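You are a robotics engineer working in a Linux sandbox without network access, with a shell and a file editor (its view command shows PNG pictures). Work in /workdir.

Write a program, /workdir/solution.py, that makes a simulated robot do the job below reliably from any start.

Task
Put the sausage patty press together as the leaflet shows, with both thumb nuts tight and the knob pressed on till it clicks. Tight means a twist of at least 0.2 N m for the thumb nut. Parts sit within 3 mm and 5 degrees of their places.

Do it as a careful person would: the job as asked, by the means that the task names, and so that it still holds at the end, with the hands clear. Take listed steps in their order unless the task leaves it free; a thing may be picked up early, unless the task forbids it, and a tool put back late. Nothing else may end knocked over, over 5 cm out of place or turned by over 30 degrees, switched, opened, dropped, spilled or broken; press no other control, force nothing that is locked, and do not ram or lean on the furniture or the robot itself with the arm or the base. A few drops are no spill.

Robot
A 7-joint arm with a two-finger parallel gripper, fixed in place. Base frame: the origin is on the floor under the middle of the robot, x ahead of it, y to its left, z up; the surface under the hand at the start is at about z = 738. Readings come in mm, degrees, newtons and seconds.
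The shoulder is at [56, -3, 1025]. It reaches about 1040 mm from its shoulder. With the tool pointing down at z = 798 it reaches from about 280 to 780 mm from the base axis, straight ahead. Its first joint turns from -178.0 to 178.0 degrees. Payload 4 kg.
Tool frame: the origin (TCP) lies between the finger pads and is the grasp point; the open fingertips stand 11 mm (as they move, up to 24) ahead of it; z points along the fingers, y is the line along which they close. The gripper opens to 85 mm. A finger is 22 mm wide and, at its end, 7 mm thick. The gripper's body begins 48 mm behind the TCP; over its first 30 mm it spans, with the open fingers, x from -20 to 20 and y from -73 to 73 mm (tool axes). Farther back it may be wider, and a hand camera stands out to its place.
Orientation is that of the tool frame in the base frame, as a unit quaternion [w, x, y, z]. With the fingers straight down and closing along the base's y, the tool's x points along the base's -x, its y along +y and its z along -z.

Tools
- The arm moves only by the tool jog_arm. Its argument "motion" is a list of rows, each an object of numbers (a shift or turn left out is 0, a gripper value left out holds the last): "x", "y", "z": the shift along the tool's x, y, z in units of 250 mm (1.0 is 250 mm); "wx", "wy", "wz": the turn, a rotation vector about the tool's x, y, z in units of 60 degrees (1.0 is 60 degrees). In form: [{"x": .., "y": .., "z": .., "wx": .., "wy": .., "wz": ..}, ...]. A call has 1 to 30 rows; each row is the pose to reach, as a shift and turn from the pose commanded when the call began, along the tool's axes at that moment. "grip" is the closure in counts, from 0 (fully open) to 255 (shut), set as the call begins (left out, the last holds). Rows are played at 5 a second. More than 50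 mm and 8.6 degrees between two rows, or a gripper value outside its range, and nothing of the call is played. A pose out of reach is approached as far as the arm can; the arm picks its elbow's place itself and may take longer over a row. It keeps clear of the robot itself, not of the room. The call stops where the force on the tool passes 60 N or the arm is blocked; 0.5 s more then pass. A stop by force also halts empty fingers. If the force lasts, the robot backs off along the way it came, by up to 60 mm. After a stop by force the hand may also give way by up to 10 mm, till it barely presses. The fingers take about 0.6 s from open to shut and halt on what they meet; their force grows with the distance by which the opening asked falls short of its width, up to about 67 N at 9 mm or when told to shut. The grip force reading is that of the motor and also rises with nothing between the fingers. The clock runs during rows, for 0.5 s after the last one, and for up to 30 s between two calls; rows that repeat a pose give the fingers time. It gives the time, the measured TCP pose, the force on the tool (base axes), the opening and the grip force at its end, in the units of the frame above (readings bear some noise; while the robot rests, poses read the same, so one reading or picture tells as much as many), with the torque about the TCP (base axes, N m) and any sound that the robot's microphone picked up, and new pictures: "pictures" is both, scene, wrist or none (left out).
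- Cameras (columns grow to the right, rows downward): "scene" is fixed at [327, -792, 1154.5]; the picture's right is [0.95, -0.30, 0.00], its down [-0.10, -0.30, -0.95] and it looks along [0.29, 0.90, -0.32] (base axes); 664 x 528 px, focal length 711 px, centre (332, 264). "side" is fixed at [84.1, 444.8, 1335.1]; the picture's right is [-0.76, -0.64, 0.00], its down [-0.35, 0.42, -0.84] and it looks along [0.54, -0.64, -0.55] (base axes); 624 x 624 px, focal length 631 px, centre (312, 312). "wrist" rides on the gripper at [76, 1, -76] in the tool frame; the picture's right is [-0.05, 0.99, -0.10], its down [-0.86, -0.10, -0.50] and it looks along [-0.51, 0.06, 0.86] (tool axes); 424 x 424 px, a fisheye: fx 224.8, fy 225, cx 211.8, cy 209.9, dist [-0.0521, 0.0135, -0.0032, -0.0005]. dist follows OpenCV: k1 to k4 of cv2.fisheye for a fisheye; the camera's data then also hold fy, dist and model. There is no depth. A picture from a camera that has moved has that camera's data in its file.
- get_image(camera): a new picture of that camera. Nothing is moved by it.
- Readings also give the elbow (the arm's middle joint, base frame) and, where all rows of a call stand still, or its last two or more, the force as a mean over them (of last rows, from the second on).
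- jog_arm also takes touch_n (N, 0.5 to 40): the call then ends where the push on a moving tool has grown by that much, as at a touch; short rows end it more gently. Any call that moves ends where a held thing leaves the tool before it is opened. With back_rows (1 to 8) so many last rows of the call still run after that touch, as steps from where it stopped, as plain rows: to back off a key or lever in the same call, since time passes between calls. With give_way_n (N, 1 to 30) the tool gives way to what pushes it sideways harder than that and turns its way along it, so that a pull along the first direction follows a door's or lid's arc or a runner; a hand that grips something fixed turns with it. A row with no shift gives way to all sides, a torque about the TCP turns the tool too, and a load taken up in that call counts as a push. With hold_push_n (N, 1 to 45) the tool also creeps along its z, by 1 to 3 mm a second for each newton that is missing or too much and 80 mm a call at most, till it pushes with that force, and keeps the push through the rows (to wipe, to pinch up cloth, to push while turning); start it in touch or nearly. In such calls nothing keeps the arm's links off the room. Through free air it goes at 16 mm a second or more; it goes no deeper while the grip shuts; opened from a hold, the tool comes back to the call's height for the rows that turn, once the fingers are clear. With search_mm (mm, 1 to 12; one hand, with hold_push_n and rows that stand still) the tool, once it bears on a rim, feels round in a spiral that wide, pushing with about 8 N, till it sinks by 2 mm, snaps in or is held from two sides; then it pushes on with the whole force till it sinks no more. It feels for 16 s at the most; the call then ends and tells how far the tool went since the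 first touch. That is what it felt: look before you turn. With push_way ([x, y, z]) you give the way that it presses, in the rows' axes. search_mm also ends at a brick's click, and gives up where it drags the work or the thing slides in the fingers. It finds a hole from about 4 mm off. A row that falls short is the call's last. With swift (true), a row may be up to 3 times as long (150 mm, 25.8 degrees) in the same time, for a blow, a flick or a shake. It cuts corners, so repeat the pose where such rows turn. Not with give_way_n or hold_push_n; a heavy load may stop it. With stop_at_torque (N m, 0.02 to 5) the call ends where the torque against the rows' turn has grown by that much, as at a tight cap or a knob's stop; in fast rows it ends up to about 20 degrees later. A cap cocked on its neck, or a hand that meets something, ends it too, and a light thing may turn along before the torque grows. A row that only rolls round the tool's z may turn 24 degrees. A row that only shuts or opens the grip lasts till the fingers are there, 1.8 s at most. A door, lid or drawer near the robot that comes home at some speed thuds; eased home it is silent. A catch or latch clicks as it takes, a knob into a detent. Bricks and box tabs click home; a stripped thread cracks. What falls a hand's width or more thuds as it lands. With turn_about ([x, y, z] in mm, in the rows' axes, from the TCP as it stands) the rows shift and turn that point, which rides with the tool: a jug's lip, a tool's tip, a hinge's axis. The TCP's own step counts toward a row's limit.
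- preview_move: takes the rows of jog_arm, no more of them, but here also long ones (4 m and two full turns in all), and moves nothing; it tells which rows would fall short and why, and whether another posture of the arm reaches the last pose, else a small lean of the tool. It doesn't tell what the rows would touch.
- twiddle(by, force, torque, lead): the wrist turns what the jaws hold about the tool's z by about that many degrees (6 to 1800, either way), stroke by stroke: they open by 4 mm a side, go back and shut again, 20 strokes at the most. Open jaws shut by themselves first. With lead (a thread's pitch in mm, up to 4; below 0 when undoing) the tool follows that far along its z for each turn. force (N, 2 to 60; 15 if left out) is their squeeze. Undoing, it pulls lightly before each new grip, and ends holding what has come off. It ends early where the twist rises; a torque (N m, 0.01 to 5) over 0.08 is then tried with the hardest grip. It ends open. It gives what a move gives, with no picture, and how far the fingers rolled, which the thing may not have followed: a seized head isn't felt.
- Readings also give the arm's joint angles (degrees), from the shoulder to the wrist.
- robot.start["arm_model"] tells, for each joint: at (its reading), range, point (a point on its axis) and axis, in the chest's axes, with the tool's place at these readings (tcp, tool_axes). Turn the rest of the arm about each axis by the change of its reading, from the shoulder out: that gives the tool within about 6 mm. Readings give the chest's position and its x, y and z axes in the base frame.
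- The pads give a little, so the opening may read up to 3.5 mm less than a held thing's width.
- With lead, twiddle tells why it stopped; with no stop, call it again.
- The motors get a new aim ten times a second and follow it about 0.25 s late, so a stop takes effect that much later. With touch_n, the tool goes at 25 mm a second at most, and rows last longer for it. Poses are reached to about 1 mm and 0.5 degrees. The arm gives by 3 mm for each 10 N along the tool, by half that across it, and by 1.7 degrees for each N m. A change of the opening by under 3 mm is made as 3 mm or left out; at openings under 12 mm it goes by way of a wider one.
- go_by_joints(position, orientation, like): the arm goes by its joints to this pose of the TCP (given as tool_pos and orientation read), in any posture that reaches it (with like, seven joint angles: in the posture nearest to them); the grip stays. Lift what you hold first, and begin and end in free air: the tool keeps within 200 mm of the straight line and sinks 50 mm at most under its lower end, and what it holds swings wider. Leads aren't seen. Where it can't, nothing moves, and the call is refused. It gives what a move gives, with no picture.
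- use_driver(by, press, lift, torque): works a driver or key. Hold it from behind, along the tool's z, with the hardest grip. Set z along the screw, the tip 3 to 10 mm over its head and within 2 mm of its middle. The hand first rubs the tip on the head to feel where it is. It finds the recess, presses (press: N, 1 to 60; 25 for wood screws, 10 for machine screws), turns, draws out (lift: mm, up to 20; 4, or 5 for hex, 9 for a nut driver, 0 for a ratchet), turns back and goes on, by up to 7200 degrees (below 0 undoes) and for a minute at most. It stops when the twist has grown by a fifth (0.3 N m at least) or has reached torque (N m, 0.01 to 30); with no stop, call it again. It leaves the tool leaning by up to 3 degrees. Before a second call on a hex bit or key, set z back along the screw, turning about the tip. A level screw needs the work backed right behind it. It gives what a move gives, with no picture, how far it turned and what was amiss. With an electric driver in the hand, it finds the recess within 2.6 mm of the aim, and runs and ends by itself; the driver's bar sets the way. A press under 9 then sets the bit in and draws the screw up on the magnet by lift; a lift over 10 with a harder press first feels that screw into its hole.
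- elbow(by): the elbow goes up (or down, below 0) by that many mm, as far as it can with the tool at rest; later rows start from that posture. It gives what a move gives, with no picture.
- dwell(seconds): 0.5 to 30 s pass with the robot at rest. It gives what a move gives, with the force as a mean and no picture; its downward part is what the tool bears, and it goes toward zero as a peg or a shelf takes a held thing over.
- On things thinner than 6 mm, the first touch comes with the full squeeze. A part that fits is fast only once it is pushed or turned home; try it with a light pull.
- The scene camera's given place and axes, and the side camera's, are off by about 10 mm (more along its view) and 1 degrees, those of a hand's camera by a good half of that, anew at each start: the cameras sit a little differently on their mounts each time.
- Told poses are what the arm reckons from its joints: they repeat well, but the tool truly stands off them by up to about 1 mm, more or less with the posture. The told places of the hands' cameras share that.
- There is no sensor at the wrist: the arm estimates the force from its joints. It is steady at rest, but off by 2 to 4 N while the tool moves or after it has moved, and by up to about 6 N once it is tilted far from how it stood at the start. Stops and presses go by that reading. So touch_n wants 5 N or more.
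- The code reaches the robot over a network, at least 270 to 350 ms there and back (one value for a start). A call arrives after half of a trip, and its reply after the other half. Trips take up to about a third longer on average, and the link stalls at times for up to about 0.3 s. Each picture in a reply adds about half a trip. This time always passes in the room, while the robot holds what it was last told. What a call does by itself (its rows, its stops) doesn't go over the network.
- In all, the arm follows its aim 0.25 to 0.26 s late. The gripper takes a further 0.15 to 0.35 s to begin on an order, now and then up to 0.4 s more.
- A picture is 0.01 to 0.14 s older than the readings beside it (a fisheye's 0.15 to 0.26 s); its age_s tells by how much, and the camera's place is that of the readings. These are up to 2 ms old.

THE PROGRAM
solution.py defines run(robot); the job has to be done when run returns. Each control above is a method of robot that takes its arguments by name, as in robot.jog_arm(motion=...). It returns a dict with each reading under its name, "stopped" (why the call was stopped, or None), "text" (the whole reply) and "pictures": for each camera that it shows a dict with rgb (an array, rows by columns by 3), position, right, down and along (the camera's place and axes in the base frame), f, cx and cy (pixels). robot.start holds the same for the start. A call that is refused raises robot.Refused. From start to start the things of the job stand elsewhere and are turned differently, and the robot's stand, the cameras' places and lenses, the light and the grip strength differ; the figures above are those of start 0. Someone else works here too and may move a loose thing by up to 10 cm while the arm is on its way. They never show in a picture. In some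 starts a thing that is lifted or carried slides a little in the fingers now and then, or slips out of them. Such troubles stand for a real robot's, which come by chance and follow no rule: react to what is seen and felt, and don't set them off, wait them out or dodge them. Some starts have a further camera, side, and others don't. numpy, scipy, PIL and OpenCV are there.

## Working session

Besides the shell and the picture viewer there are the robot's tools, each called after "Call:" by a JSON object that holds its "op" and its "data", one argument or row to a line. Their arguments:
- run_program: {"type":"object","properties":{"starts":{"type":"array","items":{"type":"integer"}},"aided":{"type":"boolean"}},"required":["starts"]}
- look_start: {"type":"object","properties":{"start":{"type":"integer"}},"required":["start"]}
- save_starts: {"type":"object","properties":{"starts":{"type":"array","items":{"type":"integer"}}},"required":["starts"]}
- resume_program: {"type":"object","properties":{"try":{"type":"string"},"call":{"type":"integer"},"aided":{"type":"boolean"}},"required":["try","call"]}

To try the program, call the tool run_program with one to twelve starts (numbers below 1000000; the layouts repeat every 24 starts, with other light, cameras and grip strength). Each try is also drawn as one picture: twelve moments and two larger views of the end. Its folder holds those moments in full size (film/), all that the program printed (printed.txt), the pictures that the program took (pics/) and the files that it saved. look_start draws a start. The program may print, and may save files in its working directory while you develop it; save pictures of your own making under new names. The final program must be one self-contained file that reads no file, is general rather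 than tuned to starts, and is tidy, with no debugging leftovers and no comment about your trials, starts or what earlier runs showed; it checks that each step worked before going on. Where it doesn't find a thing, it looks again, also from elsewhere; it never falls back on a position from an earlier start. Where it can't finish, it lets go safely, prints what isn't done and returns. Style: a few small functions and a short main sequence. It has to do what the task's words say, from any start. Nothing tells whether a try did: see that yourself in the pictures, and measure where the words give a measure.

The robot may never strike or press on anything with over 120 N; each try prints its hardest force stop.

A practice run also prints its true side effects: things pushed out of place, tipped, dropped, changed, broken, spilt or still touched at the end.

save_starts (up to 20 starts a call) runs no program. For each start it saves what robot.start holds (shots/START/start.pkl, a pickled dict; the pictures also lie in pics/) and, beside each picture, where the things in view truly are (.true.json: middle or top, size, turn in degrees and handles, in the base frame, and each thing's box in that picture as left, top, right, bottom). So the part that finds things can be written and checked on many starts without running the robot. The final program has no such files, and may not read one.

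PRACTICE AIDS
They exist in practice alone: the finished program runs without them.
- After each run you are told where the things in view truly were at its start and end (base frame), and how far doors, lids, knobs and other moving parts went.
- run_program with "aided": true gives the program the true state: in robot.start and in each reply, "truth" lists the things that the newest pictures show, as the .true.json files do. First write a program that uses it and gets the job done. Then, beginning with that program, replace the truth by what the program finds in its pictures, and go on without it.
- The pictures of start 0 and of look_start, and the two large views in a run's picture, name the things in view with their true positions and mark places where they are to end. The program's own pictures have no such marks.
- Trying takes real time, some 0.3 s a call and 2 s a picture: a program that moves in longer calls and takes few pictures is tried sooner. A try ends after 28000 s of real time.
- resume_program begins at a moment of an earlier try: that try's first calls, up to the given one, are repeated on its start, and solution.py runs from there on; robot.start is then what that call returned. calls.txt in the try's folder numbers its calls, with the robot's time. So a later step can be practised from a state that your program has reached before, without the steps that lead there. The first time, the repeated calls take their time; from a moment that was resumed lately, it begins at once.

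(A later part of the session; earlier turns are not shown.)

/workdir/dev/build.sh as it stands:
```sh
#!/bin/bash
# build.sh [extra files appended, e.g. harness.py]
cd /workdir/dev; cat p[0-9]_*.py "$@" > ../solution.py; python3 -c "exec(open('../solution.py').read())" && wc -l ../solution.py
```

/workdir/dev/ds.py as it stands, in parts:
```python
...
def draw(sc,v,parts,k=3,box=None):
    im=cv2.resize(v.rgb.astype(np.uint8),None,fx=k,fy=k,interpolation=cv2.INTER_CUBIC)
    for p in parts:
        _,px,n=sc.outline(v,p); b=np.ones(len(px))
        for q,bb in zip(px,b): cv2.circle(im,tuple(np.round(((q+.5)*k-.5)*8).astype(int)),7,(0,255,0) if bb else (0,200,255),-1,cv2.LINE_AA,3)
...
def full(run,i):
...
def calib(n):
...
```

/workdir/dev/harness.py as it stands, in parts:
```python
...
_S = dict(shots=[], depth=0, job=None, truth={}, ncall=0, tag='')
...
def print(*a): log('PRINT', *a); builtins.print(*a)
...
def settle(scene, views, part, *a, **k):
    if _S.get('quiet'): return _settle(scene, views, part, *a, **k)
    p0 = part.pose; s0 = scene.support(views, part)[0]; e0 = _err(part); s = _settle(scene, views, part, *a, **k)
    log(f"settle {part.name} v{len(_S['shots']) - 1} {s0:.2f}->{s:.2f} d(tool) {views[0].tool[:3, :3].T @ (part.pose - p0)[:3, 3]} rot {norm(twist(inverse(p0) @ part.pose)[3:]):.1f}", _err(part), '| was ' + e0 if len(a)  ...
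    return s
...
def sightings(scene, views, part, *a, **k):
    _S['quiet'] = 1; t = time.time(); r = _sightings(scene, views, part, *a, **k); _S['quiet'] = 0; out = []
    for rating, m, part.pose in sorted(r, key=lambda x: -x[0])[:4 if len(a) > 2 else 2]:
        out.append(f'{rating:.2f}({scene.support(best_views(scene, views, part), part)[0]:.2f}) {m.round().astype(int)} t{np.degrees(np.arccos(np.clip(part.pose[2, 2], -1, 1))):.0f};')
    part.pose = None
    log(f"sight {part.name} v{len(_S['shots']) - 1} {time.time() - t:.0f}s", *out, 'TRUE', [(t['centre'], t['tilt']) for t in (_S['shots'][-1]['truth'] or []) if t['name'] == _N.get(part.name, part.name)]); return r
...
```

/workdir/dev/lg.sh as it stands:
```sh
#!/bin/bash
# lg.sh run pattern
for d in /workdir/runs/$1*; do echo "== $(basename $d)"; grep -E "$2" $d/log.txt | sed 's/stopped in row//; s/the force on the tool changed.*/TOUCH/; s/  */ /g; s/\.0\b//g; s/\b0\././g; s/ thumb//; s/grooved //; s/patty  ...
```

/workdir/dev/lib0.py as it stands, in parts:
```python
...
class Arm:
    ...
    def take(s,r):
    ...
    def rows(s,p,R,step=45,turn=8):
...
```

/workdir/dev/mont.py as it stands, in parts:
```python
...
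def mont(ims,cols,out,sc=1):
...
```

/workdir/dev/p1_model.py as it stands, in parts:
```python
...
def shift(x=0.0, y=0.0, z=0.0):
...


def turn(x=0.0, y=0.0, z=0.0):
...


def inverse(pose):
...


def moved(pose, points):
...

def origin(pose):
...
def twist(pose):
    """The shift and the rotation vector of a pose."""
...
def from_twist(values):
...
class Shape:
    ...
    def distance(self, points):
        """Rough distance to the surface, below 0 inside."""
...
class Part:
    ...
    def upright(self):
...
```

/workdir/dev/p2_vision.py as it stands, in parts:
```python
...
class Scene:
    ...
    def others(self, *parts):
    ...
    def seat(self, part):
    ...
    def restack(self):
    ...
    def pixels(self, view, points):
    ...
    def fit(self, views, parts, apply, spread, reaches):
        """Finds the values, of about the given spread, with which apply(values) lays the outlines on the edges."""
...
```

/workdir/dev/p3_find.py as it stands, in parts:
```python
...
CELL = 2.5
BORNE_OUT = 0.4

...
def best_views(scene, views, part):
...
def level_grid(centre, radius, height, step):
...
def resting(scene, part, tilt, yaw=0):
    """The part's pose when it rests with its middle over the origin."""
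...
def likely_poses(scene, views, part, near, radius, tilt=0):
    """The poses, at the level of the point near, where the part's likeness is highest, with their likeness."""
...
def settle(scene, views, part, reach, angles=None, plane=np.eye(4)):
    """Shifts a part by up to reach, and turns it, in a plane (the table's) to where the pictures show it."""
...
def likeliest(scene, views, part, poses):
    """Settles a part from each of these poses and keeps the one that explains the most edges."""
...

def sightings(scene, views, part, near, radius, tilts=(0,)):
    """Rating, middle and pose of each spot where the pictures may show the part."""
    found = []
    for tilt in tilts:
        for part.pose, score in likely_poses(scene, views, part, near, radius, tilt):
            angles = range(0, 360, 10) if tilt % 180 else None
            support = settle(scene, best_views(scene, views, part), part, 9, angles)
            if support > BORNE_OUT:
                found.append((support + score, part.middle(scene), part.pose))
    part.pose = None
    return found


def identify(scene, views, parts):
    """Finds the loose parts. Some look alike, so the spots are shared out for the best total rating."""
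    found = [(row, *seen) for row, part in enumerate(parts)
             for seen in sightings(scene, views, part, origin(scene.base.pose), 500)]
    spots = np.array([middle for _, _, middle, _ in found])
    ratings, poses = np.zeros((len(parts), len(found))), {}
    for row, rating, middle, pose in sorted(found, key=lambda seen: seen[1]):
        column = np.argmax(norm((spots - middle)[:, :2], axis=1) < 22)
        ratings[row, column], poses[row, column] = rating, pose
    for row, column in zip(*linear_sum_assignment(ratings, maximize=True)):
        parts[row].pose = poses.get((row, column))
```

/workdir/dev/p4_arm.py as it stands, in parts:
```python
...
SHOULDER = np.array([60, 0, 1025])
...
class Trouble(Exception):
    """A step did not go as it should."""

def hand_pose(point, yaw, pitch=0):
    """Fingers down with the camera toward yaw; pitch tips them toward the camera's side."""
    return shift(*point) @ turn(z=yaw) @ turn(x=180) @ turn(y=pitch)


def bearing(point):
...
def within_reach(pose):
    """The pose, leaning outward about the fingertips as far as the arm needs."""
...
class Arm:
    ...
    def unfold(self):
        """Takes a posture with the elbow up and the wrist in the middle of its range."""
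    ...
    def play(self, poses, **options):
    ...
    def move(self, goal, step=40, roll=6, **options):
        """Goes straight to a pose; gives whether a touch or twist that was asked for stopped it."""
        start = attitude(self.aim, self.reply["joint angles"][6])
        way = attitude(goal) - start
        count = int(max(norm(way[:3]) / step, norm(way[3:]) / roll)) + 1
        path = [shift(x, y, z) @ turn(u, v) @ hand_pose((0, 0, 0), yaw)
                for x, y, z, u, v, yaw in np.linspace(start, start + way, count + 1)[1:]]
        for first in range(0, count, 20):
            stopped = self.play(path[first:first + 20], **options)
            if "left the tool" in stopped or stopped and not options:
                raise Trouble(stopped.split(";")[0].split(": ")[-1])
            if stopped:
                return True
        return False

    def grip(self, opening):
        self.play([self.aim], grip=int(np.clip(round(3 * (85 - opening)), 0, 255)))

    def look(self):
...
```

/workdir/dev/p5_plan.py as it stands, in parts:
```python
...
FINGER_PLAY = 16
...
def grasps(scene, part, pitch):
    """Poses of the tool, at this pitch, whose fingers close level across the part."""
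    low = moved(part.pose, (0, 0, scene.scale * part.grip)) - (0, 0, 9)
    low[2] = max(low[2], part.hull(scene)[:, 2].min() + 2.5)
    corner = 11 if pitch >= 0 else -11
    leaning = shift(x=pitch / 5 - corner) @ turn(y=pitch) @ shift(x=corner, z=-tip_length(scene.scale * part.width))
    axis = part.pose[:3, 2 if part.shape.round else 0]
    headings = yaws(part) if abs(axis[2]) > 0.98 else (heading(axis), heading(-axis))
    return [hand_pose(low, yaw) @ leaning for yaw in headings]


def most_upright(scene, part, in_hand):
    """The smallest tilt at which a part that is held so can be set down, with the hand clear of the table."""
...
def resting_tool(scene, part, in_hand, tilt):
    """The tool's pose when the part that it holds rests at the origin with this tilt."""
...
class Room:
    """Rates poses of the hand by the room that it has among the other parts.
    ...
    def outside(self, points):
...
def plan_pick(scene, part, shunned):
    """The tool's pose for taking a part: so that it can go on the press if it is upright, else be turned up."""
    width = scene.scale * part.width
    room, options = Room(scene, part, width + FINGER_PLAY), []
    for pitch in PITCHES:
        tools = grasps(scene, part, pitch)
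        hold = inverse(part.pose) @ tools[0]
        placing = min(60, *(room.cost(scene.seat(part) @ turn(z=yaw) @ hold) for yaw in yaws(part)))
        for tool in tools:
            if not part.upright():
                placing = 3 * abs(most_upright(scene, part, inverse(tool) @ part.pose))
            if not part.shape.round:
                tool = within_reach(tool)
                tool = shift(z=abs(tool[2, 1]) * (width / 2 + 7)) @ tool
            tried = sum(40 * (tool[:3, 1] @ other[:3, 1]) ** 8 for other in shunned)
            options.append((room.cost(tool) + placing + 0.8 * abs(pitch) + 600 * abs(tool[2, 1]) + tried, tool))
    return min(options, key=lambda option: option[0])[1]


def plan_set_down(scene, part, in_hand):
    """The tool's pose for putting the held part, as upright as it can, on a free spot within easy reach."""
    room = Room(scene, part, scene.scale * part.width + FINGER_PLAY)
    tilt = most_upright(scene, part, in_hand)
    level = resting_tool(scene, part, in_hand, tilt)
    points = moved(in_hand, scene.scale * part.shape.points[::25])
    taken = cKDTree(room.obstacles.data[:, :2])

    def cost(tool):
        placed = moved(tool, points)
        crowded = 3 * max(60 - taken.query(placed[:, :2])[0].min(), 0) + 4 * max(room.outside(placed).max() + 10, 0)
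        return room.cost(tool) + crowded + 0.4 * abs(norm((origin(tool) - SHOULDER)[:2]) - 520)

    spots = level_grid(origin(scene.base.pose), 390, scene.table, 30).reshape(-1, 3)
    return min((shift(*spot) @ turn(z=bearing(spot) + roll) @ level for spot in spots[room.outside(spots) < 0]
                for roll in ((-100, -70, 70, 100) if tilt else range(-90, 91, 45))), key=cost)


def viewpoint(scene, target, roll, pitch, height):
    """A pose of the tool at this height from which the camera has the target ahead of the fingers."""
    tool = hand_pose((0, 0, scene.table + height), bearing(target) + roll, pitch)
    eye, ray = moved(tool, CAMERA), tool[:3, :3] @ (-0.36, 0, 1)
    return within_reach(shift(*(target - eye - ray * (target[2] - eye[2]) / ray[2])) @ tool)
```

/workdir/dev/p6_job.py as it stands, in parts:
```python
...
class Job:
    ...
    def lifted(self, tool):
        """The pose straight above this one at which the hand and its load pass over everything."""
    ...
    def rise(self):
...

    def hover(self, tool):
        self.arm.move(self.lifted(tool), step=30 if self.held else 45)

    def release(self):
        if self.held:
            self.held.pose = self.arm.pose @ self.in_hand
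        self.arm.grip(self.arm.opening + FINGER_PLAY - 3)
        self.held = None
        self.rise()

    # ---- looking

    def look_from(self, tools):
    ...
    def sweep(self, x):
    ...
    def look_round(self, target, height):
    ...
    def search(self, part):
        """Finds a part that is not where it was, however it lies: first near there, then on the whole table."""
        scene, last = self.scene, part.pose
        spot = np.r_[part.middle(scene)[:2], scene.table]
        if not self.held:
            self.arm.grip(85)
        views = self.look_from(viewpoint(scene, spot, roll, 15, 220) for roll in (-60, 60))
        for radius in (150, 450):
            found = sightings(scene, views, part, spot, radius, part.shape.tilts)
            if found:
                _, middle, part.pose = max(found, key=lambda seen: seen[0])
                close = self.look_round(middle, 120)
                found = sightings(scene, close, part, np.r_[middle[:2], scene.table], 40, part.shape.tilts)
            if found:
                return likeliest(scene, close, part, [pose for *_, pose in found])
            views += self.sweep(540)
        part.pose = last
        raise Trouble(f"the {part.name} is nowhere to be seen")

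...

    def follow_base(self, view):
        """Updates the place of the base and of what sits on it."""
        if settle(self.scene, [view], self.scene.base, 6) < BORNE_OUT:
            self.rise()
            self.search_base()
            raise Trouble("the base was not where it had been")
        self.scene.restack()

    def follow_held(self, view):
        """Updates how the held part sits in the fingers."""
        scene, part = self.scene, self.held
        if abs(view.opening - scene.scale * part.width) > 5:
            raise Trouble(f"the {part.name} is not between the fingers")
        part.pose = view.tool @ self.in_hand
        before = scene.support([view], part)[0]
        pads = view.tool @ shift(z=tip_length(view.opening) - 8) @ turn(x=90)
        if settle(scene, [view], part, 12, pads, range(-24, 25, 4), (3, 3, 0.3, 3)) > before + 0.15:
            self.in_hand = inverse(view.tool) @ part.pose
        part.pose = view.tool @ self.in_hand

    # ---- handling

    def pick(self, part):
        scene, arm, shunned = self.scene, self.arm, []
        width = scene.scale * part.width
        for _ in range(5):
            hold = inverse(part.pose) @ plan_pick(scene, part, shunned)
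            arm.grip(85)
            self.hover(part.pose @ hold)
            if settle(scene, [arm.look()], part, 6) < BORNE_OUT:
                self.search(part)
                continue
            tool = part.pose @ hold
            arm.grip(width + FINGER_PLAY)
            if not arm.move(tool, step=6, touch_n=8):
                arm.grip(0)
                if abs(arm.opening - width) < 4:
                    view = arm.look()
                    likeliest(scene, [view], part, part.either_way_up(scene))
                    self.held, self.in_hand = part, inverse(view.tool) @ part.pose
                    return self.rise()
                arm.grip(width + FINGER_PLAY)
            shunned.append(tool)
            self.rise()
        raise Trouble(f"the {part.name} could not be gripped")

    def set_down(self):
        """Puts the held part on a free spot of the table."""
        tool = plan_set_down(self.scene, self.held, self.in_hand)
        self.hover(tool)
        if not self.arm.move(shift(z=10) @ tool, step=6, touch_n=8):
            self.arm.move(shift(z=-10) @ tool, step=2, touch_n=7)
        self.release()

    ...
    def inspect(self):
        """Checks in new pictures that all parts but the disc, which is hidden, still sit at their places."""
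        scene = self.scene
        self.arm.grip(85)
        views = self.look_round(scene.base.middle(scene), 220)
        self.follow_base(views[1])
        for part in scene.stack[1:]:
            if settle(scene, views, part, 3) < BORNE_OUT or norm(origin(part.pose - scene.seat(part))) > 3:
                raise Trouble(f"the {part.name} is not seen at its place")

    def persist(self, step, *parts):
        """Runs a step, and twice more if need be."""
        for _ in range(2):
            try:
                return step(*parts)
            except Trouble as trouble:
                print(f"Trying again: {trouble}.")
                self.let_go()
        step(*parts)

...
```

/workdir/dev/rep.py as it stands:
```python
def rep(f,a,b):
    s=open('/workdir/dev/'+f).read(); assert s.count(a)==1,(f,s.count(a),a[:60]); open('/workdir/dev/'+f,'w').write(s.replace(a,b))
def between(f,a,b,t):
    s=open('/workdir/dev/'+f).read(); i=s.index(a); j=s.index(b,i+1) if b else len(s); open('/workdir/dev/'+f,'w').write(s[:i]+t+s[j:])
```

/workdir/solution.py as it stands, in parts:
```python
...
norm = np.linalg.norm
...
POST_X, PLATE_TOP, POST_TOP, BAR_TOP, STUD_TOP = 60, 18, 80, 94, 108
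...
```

```bash
cd /workdir/dev; cat > e1.py <<'E'
from rep import *
between('p3_find.py','def sightings','def identify','''def prop_up(scene, views, part):
    """Lets a part that touches another rise and tilt, if the pictures bear that out better."""
    middle, flat, before = shift(*part.middle(scene)), part.pose, scene.support(views, part)[0]

    def apply(values):
        part.pose = middle @ from_twist(values) @ inverse(middle) @ flat

    if part is not scene.base and any(scene.distance(other, part.hull(scene)).min() < 4 for other in scene.others(part)):
        scene.fit(views, [part], apply, (5, 5, 8, 12, 12, 12), (8, 6, 4, 3, 2, 1.5))
        if scene.support(views, part)[0] < max(before, BORNE_OUT) + 0.1:
            part.pose = flat
    return scene.support(views, part)[0]


def sightings(scene, views, part, near, radius, tilts=(0,)):
    """Rating, middle and pose of each spot where the pictures may show the part."""
    found, last = [], part.pose
    for tilt in tilts:
        for part.pose, score in likely_poses(scene, views, part, near, radius, tilt):
            clearest = best_views(scene, views, part)
            settle(scene, clearest, part, 9, range(0, 360, 10) if tilt % 180 else None)
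            support = prop_up(scene, clearest, part)
            if support > BORNE_OUT:
                found.append((support + score, part.middle(scene), part.pose))
    part.pose = last
    return sorted(found, key=lambda seen: -seen[0])


def stray_sightings(scene, views, part, spot, radius):
    """Sightings of a part however it lies, on the table or on the base's plate, the best first."""
    found = sightings(scene, views, part, (*spot[:2], scene.table), radius, part.shape.tilts)
    if part is not scene.base and scene.distance(scene.base, spot) < radius:
        plate = moved(scene.base.pose, (0, 0, scene.scale * PLATE_TOP))
        found += [seen for seen in sightings(scene, views, part, plate, 89, part.shape.tilts)
                  if scene.distance(scene.base, np.r_[seen[1][:2], plate[2]]) < 20]
    return sorted((seen for seen in found if seen[0] > CONVINCING), key=lambda seen: -seen[0])


''')
rep('p3_find.py','    return sorted(found, key=lambda seen: -seen[0])\n\n\ndef stray','    return found\n\n\ndef stray')
rep('p3_find.py','BORNE_OUT = 0.4','BORNE_OUT, CONVINCING = 0.4, 1.1')
between('p6_job.py','        scene, last = self.scene, part.pose\n','    def follow_base','''        scene, spot = self.scene, part.middle(self.scene)
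        if not self.held:
            self.arm.grip(85)
        views = self.look_from(viewpoint(scene, spot, roll, 15, 220) for roll in (-60, 60))
        for radius in (150, 450):
            for _, middle, _ in stray_sightings(scene, views, part, spot, radius)[:1]:
                close = self.look_round(middle, 120)
                found = stray_sightings(scene, close, part, middle, 40)
                if found:
                    return likeliest(scene, close, part, [pose for *_, pose in found])
            views += self.sweep(540)
        raise Trouble(f"the {part.name} is nowhere to be seen")

    def search_base(self):
        """Finds the base anew. Its ends look alike, so it is taken to have turned by the lesser angle."""
        base, last = self.scene.base, self.scene.base.pose
        self.search(base)
        if base.pose[:3, 0] @ last[:3, 0] < 0:
            base.pose = base.pose @ turn(z=180)
        self.scene.restack()

''')
between('p6_job.py','    def follow_held','    # ---- handling','''    def follow_held(self, view):
        """Updates how the held part sits in the fingers."""
        scene, part = self.scene, self.held
        if abs(view.opening - scene.scale * part.width) > 5:
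            raise Trouble(f"the {part.name} is not between the fingers")
        part.pose = expected = view.tool @ self.in_hand
        before = scene.support([view], part)[0]
        if settle(scene, [view], part, 9, (0,), view.tool @ turn(x=90)) < before + 0.1:
            part.pose = expected
        self.in_hand = inverse(view.tool) @ part.pose
        if before < 0.3 or norm(origin(part.pose - expected)) > 3:
            raise Trouble(f"the {part.name} has slid in the fingers")

''')
rep('p6_job.py','''                    return self.rise()
                arm.grip(width''','''                    self.rise()
                    return self.follow_held(arm.look())
                arm.grip(width''')
rep('p5_plan.py','''    """A pose of the tool at this height from which the camera has the target ahead of the fingers."""
''','''    """A pose of the tool at this height from which the camera has the table at the target ahead of the fingers."""
    target = np.r_[target[:2], scene.table]
''')
between('p5_plan.py','def plan_set_down','def viewpoint','''def plan_set_down(scene, part, in_hand):
    """The tool's pose for putting the held part, as upright as it can, on a free spot where it is easy to take."""
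    room, here = Room(scene, part, scene.scale * part.width + FINGER_PLAY), origin(part.pose)
    tilt = most_upright(scene, part, in_hand)
    level = resting_tool(scene, part, in_hand, tilt)
    part.pose = level @ in_hand
    hull, taken = part.hull(scene)[::5], cKDTree(room.obstacles.data[:, :2])
    next_grasps = [tool for pitch in ((-33, 58) if tilt else (0,)) for tool in grasps(scene, part, pitch)[:2]
                   if most_upright(scene, part, inverse(tool) @ part.pose) == 0] or [level]

    def cost(place):
        placed = moved(place, hull)
        crowded = 3 * max(60 - taken.query(placed[:, :2])[0].min(), 0) + 4 * max(room.outside(placed).max() + 10, 0)
        far = 0.4 * abs(norm((origin(place) - SHOULDER)[:2]) - 520) + 0.05 * norm(origin(place) - here)
        return crowded + far + room.cost(place @ level) + min(room.cost(place @ tool) for tool in next_grasps)

    spots = level_grid(origin(scene.base.pose), 390, scene.table, 30).reshape(-1, 3)
    return min((shift(*spot) @ turn(z=bearing(spot) + roll) for spot in spots[room.outside(spots) < 0]
                for roll in ((-100, -70, 70, 100) if tilt else range(-90, 91, 45))), key=cost) @ level


''')
between('p4_arm.py','        for first in range(0, count, 20):','    def grip','''        for rows in np.array_split(path, count // 30 + 1):
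            stopped = self.play(rows, **options)
            if "left the tool" in stopped or stopped and not options:
                raise Trouble(stopped.split(";")[0].split(": ")[-1])
            if stopped:
                return True
            if norm(twist(inverse(rows[-1]) @ self.pose)) > 8:
                raise OutOfReach("a pose was out of reach")
        return False

''')
rep('p4_arm.py','''def hand_pose''','''class OutOfReach(Trouble):
    """The arm fell short of a pose."""


def hand_pose''')
between('p6_job.py','    def hover','    def release','''    def hover(self, tool):
        """Goes over a pose; if the arm falls short, it tries once more from a fresh posture."""
        try:
            self.arm.move(self.lifted(tool), step=30 if self.held else 45)
        except OutOfReach:
            self.arm.unfold()
            self.arm.move(self.lifted(tool), step=30)

''')
rep('p6_job.py','''        tool = plan_set_down(self.scene''','''        self.held.pose = self.arm.pose @ self.in_hand
        tool = plan_set_down(self.scene''')
rep('harness.py',"; _S['quiet'] = 0; out = []","; _S['quiet'] = 0; out = []; p0 = part.pose")
rep('harness.py',"    part.pose = None\n","    part.pose = p0\n")
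rep('harness.py',"if len(a) > 1 else '')","if len(a) > 2 else '')")
E
python3 e1.py; ./build.sh harness.py; cat > t18.py <<'E'
from ds import *
# planning chain for flipped parts
for n in eval(sys.argv[1]):
    out=[]
    for k,tilt,yaw in ((1,180,0),(3,102,n*47),(5,180,0),(7,180,0),(6,90,n*67)):
        sc,V=calib(n); sc.stack=sc.parts[1:k]; sc.restack(); p=sc.parts[k]; p.pose=shift(*origin(p.pose))@resting(sc,p,tilt,yaw); s=f'p{k}:'; t0=time.time()
        for step in range(4):
            if p.upright(): break
            room=Room(sc,p,sc.scale*p.width+16)
            t=plan_pick(sc,p,[]); ih=inverse(t)@p.pose; t2=plan_set_down(sc,p,ih); p.pose=t2@ih
            s+=f' {room.cost(t):.0f}/{room.cost(t2):.0f}>{np.degrees(np.arccos(np.clip(p.pose[2,2],-1,1))):.0f}@{p.pose[0,3]:.0f}'
        out.append(s)
    print(n,*out,f'{time.time()-t0:.0f}s',flush=True)
E
python3 t18.py 'range(0,12,2)' > o1.txt & python3 t18.py 'range(12,24,2)' > o2.txt; wait; cat o1.txt o2.txt
```

```text
1144 ../solution.py
0 p1: 14/47>90@682 39/117>0@684 p3: 18/7>102@714 9/8>0@714 p5: 8/80>90@680 9/26>0@684 p7: 3/8>90@660 4/10>0@624 p6: 182/26>0@684 2s
2 p1: 13/133>90@577 42/121>0@759 p3: 14/6>102@559 93/20>0@609 p5: 7/159>90@573 10/137>0@639 p7: 12/140>90@565 12/48>0@759 p6: 5/137>0@639 2s
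4 p1: 20/111>90@674 3/136>0@675 p3: 20/22>0@675 p5: 6/90>90@674 22/28>0@705 p7: 0/82>90@672 22/26>0@705 p6: 19/28>0@705 2s
6 p1: 21/26>90@600 22/122>0@628 p3: 64/5>102@504 68/4>0@568 p5: 27/23>90@600 26/9>0@628 p7: 5/12>90@606 17/14>0@598 p6: 15/9>0@628 2s
8 p1: 22/68>90@418 64/142>0@443 p3: 17/7>102@570 25/9>0@473 p5: 2/47>90@500 25/24>0@443 p7: 9/39>90@496 22/10>0@473 p6: 6/16>0@473 2s
10 p1: 5/89>90@418 29/99>0@413 p3: 22/7>102@435 21/9>0@413 p5: 20/9>90@500 14/31>0@503 p7: 4/10>90@496 14/58>0@473 p6: 71/31>0@503 2s
12 p1: 16/20>90@533 55/28>0@560 p3: 1/5>102@679 6/9>0@620 p5: 12/21>90@676 11/22>0@650 p7: 6/16>90@599 4/9>0@560 p6: 3/17>0@560 2s
14 p1: 13/89>90@603 4/113>0@631 p3: 6/7>102@586 71/9>0@601 p5: 12/93>90@604 17/97>0@631 p7: 10/105>90@606 3/113>0@601 p6: 51/7>90@572 3/97>0@631 3s
16 p1: 12/123>90@486 14/150>0@458 p3: 9/17>102@678 41/3>0@458 p5: 6/131>90@516 15/132>0@698 p7: 3/64>90@512 20/19>0@668 p6: 21/5>90@490 3/128>0@488 5s
18 p1: 24/236>90@632 30/169>0@603 p3: 4057/6>102@496 73/55>0@483 p5: 24/165>90@479 73/163>0@483 p7: 2/144>90@474 84/146>0@483 p6: 17/163>0@483 2s
20 p1: 11/25>90@658 15/61>0@657 p3: 7/5>102@687 16/4>0@657 p5: 17/18>90@686 6/15>0@687 p7: 3/24>90@661 28/8>0@687 p6: 3/12>0@627 2s
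22 p1: 13/18>90@613 6/27>0@610 p3: 854/13>102@599 4/9>0@610 p5: 12/9>90@639 7/10>0@640 p7: 2/9>90@532 16/9>0@520 p6: 11/6>90@423 4/10>0@640 4s
```

```bash
cd /workdir/dev; cat > e1.py <<'E'
from rep import *
between('p5_plan.py','            if not part.upright():\n                placing','            tried =','''            if len(tools) == 2:
                tool = within_reach(tool)
                tool = shift(z=abs(tool[2, 1]) * (width / 2 + 7)) @ tool
            if not part.upright():
                placing = 3 * abs(most_upright(scene, part, inverse(tool) @ part.pose))
''')
rep('p5_plan.py','[:, 2].min() + 2.5)','[:, 2].min() + 1.5)')
between('p6_job.py','        self.follow_base(views[1])','    def persist','''        settle(scene, views, scene.base, 6)
        for part in scene.stack[1:]:
            if settle(scene, views, part, 3) < 0.3 or norm(origin(part.pose - scene.seat(part))) > 3:
                raise Trouble(f"the {part.name} is not seen at its place")

''')
E
python3 e1.py; ./build.sh harness.py;  ./lg.sh 017_start5 '' 130 | awk '/inspect/{f=1} f' | head -4
```

```text
1144 ../solution.py
 > inspect call 314
 settle base v67 .65->.67 d(tool) [ .2 .2 -. ] rot .1 err [-.3 -3.6 .3] tilt 0/0 yaw -.2 
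 settle ring v67 .21->.57 d(tool) [-3.4 -2.4 -.9] rot .1 err [ .3 -.7 -.3] tilt 0/0 
 PRINT Trying again: the ring is not seen at its place.
```

Call:
{"op": "run_program", "data": {
  "starts": [0,4,10,14,3,6],
  "aided": true
}}

```text
start 0: the program ran to its end; ended at 892 s after 290 calls; force stops 0; side effects: none; picture: runs/018_start0/film.png
truly, at the start (base frame, mm): press base middle [533.0, 10.0, 790.0], turned -160.0 degrees; grooved disc middle [713.0, 87.0, 745.0], turned 108.0 degrees; patty ring middle [731.0, -54.0, 755.0], turned -10.0 degrees; plunger middle [526.0, 171.0, 790.0], turned 13.0 degrees; cross bar middle [695.0, -231.0, 745.0], turned 3.0 degrees; thumb nut middle [431.0, -124.0, 746.0], turned -105.0 degrees; thumb nut middle [565.0, -123.0, 746.0], turned -166.0 degrees; press knob middle [632.0, -111.0, 755.0], turned -117.0 degrees; sausage patty middle [579.0, -387.0, 748.0], turned -137.0 degrees; biscuit bottom middle [602.0, -460.0, 749.0], turned -162.0 degrees
truly, at the end (base frame, mm): press base middle [534.0, 10.0, 790.0], turned -160.0 degrees; grooved disc middle [534.0, 10.0, 762.0], turned -165.0 degrees; patty ring middle [535.0, 10.0, 773.0], turned 40.0 degrees; plunger middle [535.0, 10.0, 819.0], turned 3.0 degrees; cross bar middle [535.0, 10.0, 821.0], turned 20.0 degrees; thumb nut middle [588.0, 29.0, 836.0], turned -151.0 degrees; thumb nut middle [480.0, -9.0, 836.0], turned 161.0 degrees; press knob middle [535.0, 10.0, 876.0], turned -98.0 degrees; leaflet middle [917.0, -57.0, 865.0], turned -92.0 degrees
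Trying again: a pose was out of reach.
Trying again: a pose was out of reach.
Not done: a pose was out of reach. Parts not on the press: none.

start 4: the program ran to its end; ended at 886 s after 290 calls; force stops 0; side effects: none; picture: runs/018_start4/film.png
truly, at the start (base frame, mm): press base middle [585.0, 282.0, 794.0], turned -85.0 degrees; grooved disc middle [575.0, 478.0, 748.0], turned 31.0 degrees; patty ring middle [478.0, 303.0, 759.0], turned -142.0 degrees; plunger middle [693.0, 444.0, 794.0], turned -146.0 degrees; cross bar middle [758.0, 197.0, 748.0], turned 97.0 degrees; thumb nut middle [643.0, 26.0, 749.0], turned -24.0 degrees; thumb nut middle [467.0, 212.0, 749.0], turned -94.0 degrees; press knob middle [449.0, 118.0, 758.0], turned -69.0 degrees; biscuit bottom middle [576.0, -125.0, 753.0], turned 180.0 degrees; sausage patty middle [577.0, -49.0, 752.0], turned -155.0 degrees; biscuit bottom middle [658.0, -126.0, 753.0], turned -110.0 degrees; freezer tray middle [542.0, -343.0, 748.0], turned -59.0 degrees; small sheet pan middle [658.0, -88.0, 745.0], turned -90.0 degrees; sausage patty middle [658.0, -49.0, 752.0], turned -85.0 degrees; biscuit bottom middle [739.0, -127.0, 753.0], turned -40.0 degrees; sausage patty middle [740.0, -50.0, 752.0], turned -15.0 degrees
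truly, at the end (base frame, mm): press base middle [585.0, 282.0, 794.0], turned -85.0 degrees; grooved disc middle [585.0, 283.0, 765.0], turned 156.0 degrees; patty ring middle [585.0, 283.0, 777.0], turned -77.0 degrees; plunger middle [586.0, 283.0, 825.0], turned -156.0 degrees; cross bar middle [585.0, 283.0, 827.0], turned 95.0 degrees; thumb nut middle [580.0, 341.0, 842.0], turned -60.0 degrees; thumb nut middle [589.0, 223.0, 842.0], turned -147.0 degrees; press knob middle [586.0, 283.0, 884.0], turned -49.0 degrees; leaflet middle [919.0, 302.0, 864.0], turned -96.0 degrees; sausage patty middle [577.0, -49.0, 752.0], turned -155.0 degrees; sausage patty middle [658.0, -49.0, 752.0], turned -85.0 degrees; sausage patty middle [740.0, -50.0, 752.0], turned -15.0 degrees
Trying again: the held thing left the tool.
Trying again: a pose was out of reach.
Trying again: a pose was out of reach.
Not done: a pose was out of reach. Parts not on the press: none.

start 10: the program ran to its end; ended at 1027 s after 342 calls; force stops 0; side effects: none; picture: runs/018_start10/film.png
truly, at the start (base frame, mm): press base middle [654.0, 353.0, 786.0], turned 170.0 degrees; grooved disc middle [532.0, 559.0, 741.0], turned 75.0 degrees; patty ring middle [455.0, 286.0, 752.0], turned -69.0 degrees; plunger middle [409.0, 521.0, 786.0], turned 78.0 degrees; cross bar middle [671.0, 527.0, 741.0], turned 104.0 degrees; thumb nut middle [716.0, 197.0, 742.0], turned -159.0 degrees; thumb nut middle [572.0, 104.0, 742.0], turned -82.0 degrees; press knob middle [640.0, 179.0, 751.0], turned 16.0 degrees; sausage patty middle [558.0, -1.0, 745.0], turned -131.0 degrees
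truly, at the end (base frame, mm): press base middle [621.0, 335.0, 786.0], turned 167.0 degrees; grooved disc middle [622.0, 336.0, 758.0], turned 33.0 degrees; patty ring middle [621.0, 336.0, 769.0], turned -95.0 degrees; plunger middle [622.0, 336.0, 815.0], turned 35.0 degrees; cross bar middle [621.0, 336.0, 817.0], turned -13.0 degrees; thumb nut middle [566.0, 348.0, 831.0], turned -94.0 degrees; thumb nut middle [677.0, 323.0, 831.0], turned -135.0 degrees; press knob middle [622.0, 336.0, 871.0], turned 33.0 degrees; leaflet middle [880.0, 369.0, 866.0], turned -84.0 degrees; sausage patty middle [707.0, 67.0, 745.0], turned 9.0 degrees; sausage patty middle [633.0, 33.0, 745.0], turned -61.0 degrees; sausage patty middle [558.0, -1.0, 745.0], turned -131.0 degrees; small sheet pan middle [648.0, -1.0, 738.0], turned -66.0 degrees; biscuit bottom middle [738.0, -1.0, 745.0], turned -16.0 degrees; biscuit bottom middle [664.0, -35.0, 745.0], turned -86.0 degrees
Trying again: the second thumb nut has slid in the fingers.
Trying again: a pose was out of reach.
Not done: a pose was out of reach. Parts not on the press: none.

start 14: the program ran to its end; ended at 862 s after 285 calls; force stops 0; side effects: none; picture: runs/018_start14/film.png
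truly, at the start (base frame, mm): press base middle [691.0, 215.0, 798.0], turned -8.0 degrees; grooved disc middle [750.0, 80.0, 751.0], turned -87.0 degrees; patty ring middle [496.0, -59.0, 762.0], turned -93.0 degrees; plunger middle [576.0, 347.0, 798.0], turned -154.0 degrees; cross bar middle [465.0, 106.0, 751.0], turned 61.0 degrees; thumb nut middle [607.0, 432.0, 752.0], turned 174.0 degrees; thumb nut middle [566.0, 188.0, 752.0], turned 95.0 degrees; press knob middle [684.0, 434.0, 762.0], turned 34.0 degrees
truly, at the end (base frame, mm): press base middle [670.0, 210.0, 798.0], turned -9.0 degrees; grooved disc middle [671.0, 210.0, 769.0], turned 159.0 degrees; patty ring middle [671.0, 210.0, 780.0], turned -72.0 degrees; plunger middle [671.0, 210.0, 829.0], turned -163.0 degrees; cross bar middle [671.0, 210.0, 831.0], turned -9.0 degrees; thumb nut middle [611.0, 219.0, 846.0], turned -103.0 degrees; thumb nut middle [730.0, 201.0, 846.0], turned -160.0 degrees; press knob middle [671.0, 210.0, 889.0], turned 11.0 degrees; leaflet middle [909.0, 272.0, 872.0], turned -82.0 degrees; sausage patty middle [777.0, -26.0, 755.0], turned 3.0 degrees; sausage patty middle [702.0, -51.0, 755.0], turned -67.0 degrees; sausage patty middle [626.0, -76.0, 755.0], turned -137.0 degrees; small sheet pan middle [714.0, -88.0, 748.0], turned -72.0 degrees; biscuit bottom middle [802.0, -100.0, 755.0], turned -22.0 degrees; biscuit bottom middle [726.0, -125.0, 755.0], turned -92.0 degrees; biscuit bottom middle [651.0, -149.0, 755.0], turned -162.0 degrees
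Trying again: a pose was out of reach.
Trying again: a pose was out of reach.
Not done: a pose was out of reach. Parts not on the press: none.

start 3: the program ran to its end; ended at 1061 s after 348 calls; force stops 0; side effects: none; picture: runs/018_start3/film.png
truly, at the start (base frame, mm): press base middle [585.0, -101.0, 791.0], turned -119.0 degrees; grooved disc middle [478.0, -286.0, 747.0], turned -68.0 degrees; patty ring middle [747.0, 56.0, 757.0], turned 122.0 degrees; plunger middle [582.0, 82.0, 791.0], turned 169.0 degrees; cross bar middle [726.0, -164.0, 747.0], turned -121.0 degrees; thumb nut middle [447.0, -108.0, 748.0], turned -23.0 degrees; thumb nut middle [465.0, 143.0, 748.0], turned 18.0 degrees; press knob middle [629.0, -257.0, 757.0], turned 66.0 degrees
truly, at the end (base frame, mm): press base middle [585.0, -100.0, 791.0], turned -120.0 degrees; grooved disc middle [585.0, -101.0, 764.0], turned 143.0 degrees; patty ring middle [585.0, -100.0, 774.0], turned 167.0 degrees; plunger middle [585.0, -100.0, 821.0], turned 139.0 degrees; cross bar middle [585.0, -100.0, 823.0], turned -120.0 degrees; thumb nut middle [613.0, -51.0, 837.0], turned -37.0 degrees; thumb nut middle [557.0, -150.0, 837.0], turned 15.0 degrees; press knob middle [585.0, -100.0, 877.0], turned -39.0 degrees; sausage patty middle [576.0, -337.0, 751.0], turned -173.0 degrees; leaflet middle [905.0, -66.0, 871.0], turned -93.0 degrees; sausage patty middle [652.0, -362.0, 751.0], turned -103.0 degrees; biscuit bottom middle [553.0, -409.0, 751.0], turned 162.0 degrees; small sheet pan middle [641.0, -398.0, 744.0], turned -108.0 degrees; sausage patty middle [729.0, -387.0, 751.0], turned -33.0 degrees; biscuit bottom middle [629.0, -433.0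, 751.0], turned -128.0 degrees
Trying again: the grooved disc has slid in the fingers.
Trying again: the grooved disc has slid in the fingers.
Trying again: the second thumb nut did not come tight.
Trying again: the second thumb nut did not come tight.
Trying again: a pose was out of reach.
Trying again: a pose was out of reach.
Not done: a pose was out of reach. Parts not on the press: none.

start 6: the program ran to its end; ended at 1006 s after 367 calls; force stops 0; side effects: none; picture: runs/018_start6/film.png
truly, at the start (base frame, mm): press base middle [658.0, 270.0, 801.0], turned 157.0 degrees; grooved disc middle [777.0, 29.0, 756.0], turned 64.0 degrees; patty ring middle [522.0, -105.0, 767.0], turned 111.0 degrees; plunger middle [660.0, 370.0, 801.0], turned 23.0 degrees; cross bar middle [660.0, 49.0, 756.0], turned -39.0 degrees; thumb nut middle [559.0, 428.0, 757.0], turned -100.0 degrees; thumb nut middle [537.0, 116.0, 757.0], turned -2.0 degrees; press knob middle [491.0, 311.0, 766.0], turned -14.0 degrees; sausage patty middle [673.0, -122.0, 760.0], turned 179.0 degrees; biscuit bottom middle [640.0, -191.0, 761.0], turned 154.0 degrees
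truly, at the end (base frame, mm): press base middle [658.0, 270.0, 801.0], turned 157.0 degrees; grooved disc middle [659.0, 270.0, 773.0], turned 36.0 degrees; patty ring middle [659.0, 270.0, 784.0], turned 148.0 degrees; plunger middle [659.0, 270.0, 830.0], turned -2.0 degrees; cross bar middle [659.0, 270.0, 832.0], turned -23.0 degrees; thumb nut middle [606.0, 292.0, 847.0], turned -5.0 degrees; thumb nut middle [711.0, 248.0, 847.0], turned -79.0 degrees; press knob middle [659.0, 270.0, 887.0], turned -23.0 degrees; leaflet middle [966.0, 197.0, 875.0], turned -88.0 degrees
Trying again: the held thing left the tool.
Trying again: a pose was out of reach.
Trying again: a pose was out of reach.
Trying again: a pose was out of reach.
Not done: a pose was out of reach. Parts not on the press: none.
```

```bash
cd /workdir/dev; ./lg.sh 018_start0 'UNREACHED|inspect|PRINT' 150 | head -6; ./lg.sh 018_start6 'UNREACHED|PRINT|left the|> (search|set_down|put_on|inspect)' 150 | head -24;  ./lg.sh 018_start3 '' 210 | awk '/tighten second/{f=1} f' | sed "s/{'by[^}]*}//" | head -24; python3 t15.py 018
```

```text
== 018_start0
 PRINT Trying again: a pose was out of reach.
 PRINT Trying again: a pose was out of reach.
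 PRINT Not done: a pose was out of reach. Parts not on the press: none.
== 018_start6
 > put_on disc call 29
 > put_on ring call 53
 > put_on plunger call 77
 > put_on bar call 101
 > search bar call 114
 > put_on first nut call 164
 #174 jog_arm t 318 {} [537.3, 115.4, 872.9] F [.6, -.3, -1.1] T [.13, .1, -.14] gap 0 j [14.5 53.7 10.1] 5: the held thing left the tool 
 PRINT Trying again: the held thing left the tool.
 > search first nut call 176
 #205 jog_arm t 390 {} [569.7, 127.1, 919.2] F [.7, 1.4, -1] T [-.1, .11, .11] gap 27.9 j [ 5.8 118. 8.4] None UNREACHED
 PRINT Trying again: a pose was out of reach.
 #206 jog_arm t 390 {} [569.3, 127, 925.5] F [.8, .7, -1.9] T [.01, .23, -.17] gap 27.9 j [ 9. 117.5 9.5] None UNREACHED
 > set_down call 206
 > search first nut call 211
 > put_on second nut call 268
 > put_on knob call 312
 PRINT Trying again: a pose was out of reach.
 PRINT Trying again: a pose was out of reach.
 PRINT Not done: a pose was out of reach. Parts not on the press: none.
 > tighten second nut call 261
 settle base v64 .71->.73 d(tool) [ .6 -.2 -. ] rot .1 err [ .5 -.8 1.6] tilt 0/0 yaw 0 
 #267 twiddle t 774  [612.8, -50.9, 865.6] F [-1.1, 1.2, .9] T [-.16, -.06, -.11] gap 41.4 j [ 47.3 68.7 -162.2] None 930 
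 #268 twiddle t 846  [613.1, -50.8, 865.1] F [.8, -1.1, .1] T [.25, .2, -.13] gap 41.4 j [ 46.8 67.5 -162.5] None 900 
 #269 twiddle t 892  [614, -52.1, 868.4] F [.8, -.9, 2.8] T [.22, .25, -.12] gap 0 j [ 1.9 59.6 -7.3] the grip shut on nothing 360 
 PRINT Trying again: the second nut did not come tight.
 > let_go call 269
 > tighten second nut call 271
 settle base v65 .57->.57 d(tool) [ . -.2 . ] rot .1 err [-.5 -.6 1.6] tilt 0/0 yaw .1 
 #277 twiddle t 921  [613.3, -51.4, 868.5] F [1.1, 0, .1] T [0, .32, -.21] gap 0 j [-4.7 59.8 18.2] the grip shut on nothing 
 PRINT Trying again: the second nut did not come tight.
 > let_go call 277
 > tighten second nut call 279
 settle base v66 .59->.60 d(tool) [.1 .2 . ] rot .1 err [-.3 -.8 1.6] tilt 0/0 yaw .1 
 #285 twiddle t 951  [612.3, -51.2, 865.2] F [.5, -2.1, .3] T [.4, .11, -.06] gap 41.4 j [ 3.1 59. -7.2] the twist at the wrist rose to the torque asked for
 > last_stroke call 285
 #286 jog_arm t 953 {'grip': 255} [612.3, -51.2, 865.2] F [.6, -2.1, .3] T [.6, .08, .09] gap 27.4 j [ 3.1 59. -7.2] None 
 #287 jog_arm t 955 {'hold_push_n': 15} [612.3, -51.2, 865.2] F [-4.4, -1.6, 14.6] T [.43, .2, -.13] gap 27.4 j [ 3.1 58.7 -7.2] None 
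 #288 jog_arm t 961 {'hold_push_n': 15, 'stop_at_torque': .4} [612.7, -50.9, 864.5] F [1.2, -.9, 1.1] T [-.05, .37, .14] gap 27.7 j [ 6.2 58.8 -16.9] 13: the torque grew by the amount asked 
 > put_on knob call 291
 > pick knob call 291
 settle knob v67 .88->.88 d(tool) [ .1 -.2 . ] rot 0 err [ .2 -. 1.2] tilt 0/0 
 #298 jog_arm t 984 {'grip': 255} [629.8, -257.4, 779.1] F [.6, -1.6, .6] T [.27, .1, -.08] gap 37.6 j [-18.7 60.6 103.6] None 
 settle knob v68 .67->.72 d(tool) [-.5 .5 . ] rot 0 err [-.3 -.5 1.2] tilt 0/0 
018_start0 7
018_start10 9 v37 cross bar [-0.2  0.1  0.7] tool [ 0.5 -0.1 -0.5] tilt 0>3; v58 thumb nut [ 0.4 -0.  -4.1] tool [-0.2 -0.1  4.1] tilt 0>0;
018_start14 7 v56 press knob [-0.2 -0.6 -0.4] tool [-0.7  0.2  0.3] tilt 0>6; v57 press knob [0.1 0.  0.9] tool [ 0.2 -0.  -0.9] tilt 6>1;
018_start3 9 v36 patty ring [-1.6  1.   0.6] tool [-1.2 -1.4 -0.6] tilt 0>0;
018_start4 7 v29 cross bar [0.3 0.7 0. ] tool [0.7 0.4 0.2] tilt 0>5; v30 cross bar [-0.  -0.2  0.2] tool [-0.2 -0.  -0.3] tilt 5>0;
018_start6 7 v11 grooved disc [0.2 0.1 0.3] tool [ 0.2  0.1 -0.3] tilt 0>4; v12 grooved disc [ 0.  -0.1 -0.7] tool [-0.   0.1  0.7] tilt 4>0; v23 plunger [-0.1 -0.2  0.4] tool [-0.1  0.1 -0.4] tilt 0>6; v24 plunger [ 0.2  0.5 -0.4] tool [ 0.3 -0.4  0.4] tilt 6>0;
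```

```bash
cd /workdir/dev; ./lg.sh 018_start3 'settle disc|PRINT|table' 170 | head -8; ./lg.sh 018_start10 '' 170 | awk '/put_on bar/{f=1} f' | head -14; python3 -c "
from ds import *
ims=[]
for i in (10,11,12):
    sc,v,h=full('018_start3',i); ims.append(draw(sc,v,[sc.parts[1]],3,(sc.pixels(v,moved(v.tool,(0,0,20))),140)))
mont(ims,3,'a.png')"
```

```text
== 018_start3
 table 741.7086095202114 scale .9431261175661944 [ 8.5 5.7 -3.4 .4 -.1 .1] [array([ 585.1, -101.4]), array([ 478.5, -286.6]), array([746.8, 54.5]), array([582.7, 80.5]), 
 PRINT Trying again: the disc has slid in the fingers.
 PRINT Trying again: the disc has slid in the fingers.
 PRINT Trying again: the second nut did not come tight.
 PRINT Trying again: the second nut did not come tight.
 PRINT Trying again: a pose was out of reach.
 PRINT Trying again: a pose was out of reach.
 > put_on bar call 135
 > pick bar call 135
 settle bar v35 .84->.88 d(tool) [.7 .3 .6] rot 0 err [-1.2 .1 .4] tilt 0/0 yaw -.2 
 #142 jog_arm t 288 {'grip': 255} [670, 518.8, 763.9] F [1.4, -2.2, 1.4] T [.2, 0, .2] gap 27.3 j [-24.9 62.8 81.9] None 
 settle bar v36 .66->.82 d(tool) [1.4 .8 1. ] rot .1 err [-.8 1. .4] tilt 0/0 yaw -0 
 settle bar v37 .79->.81 d(tool) [-1.3 . 1.5] rot 0 err [-.3 .7 -2.2] tilt 2.6/3 yaw -.3 | was err [-.6 .9 -.2] tilt 2.6/3 yaw -.3
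 > insert call 147
 > let_go call 147
 > set_down call 148
 #151 jog_arm t 309 {'touch_n': 7} [442.5, 357.2, 765.1] F [.7, -2.1, .9] T [.15, -.12, .2] gap 27.3 j [-35.4 7.3 82.4] 8: TOUCH
 > search bar call 153
 sight bar v39 1s 2.09(.91) [443 365 741] t0; TRUE [([444, 365, 741], 0)]
 sight bar v39 1s TRUE [([444, 365, 741], 0)]
 sight bar v42 1s 2.10(.93) [443 365 741] t0; TRUE [([444, 365, 741], 0)]
```

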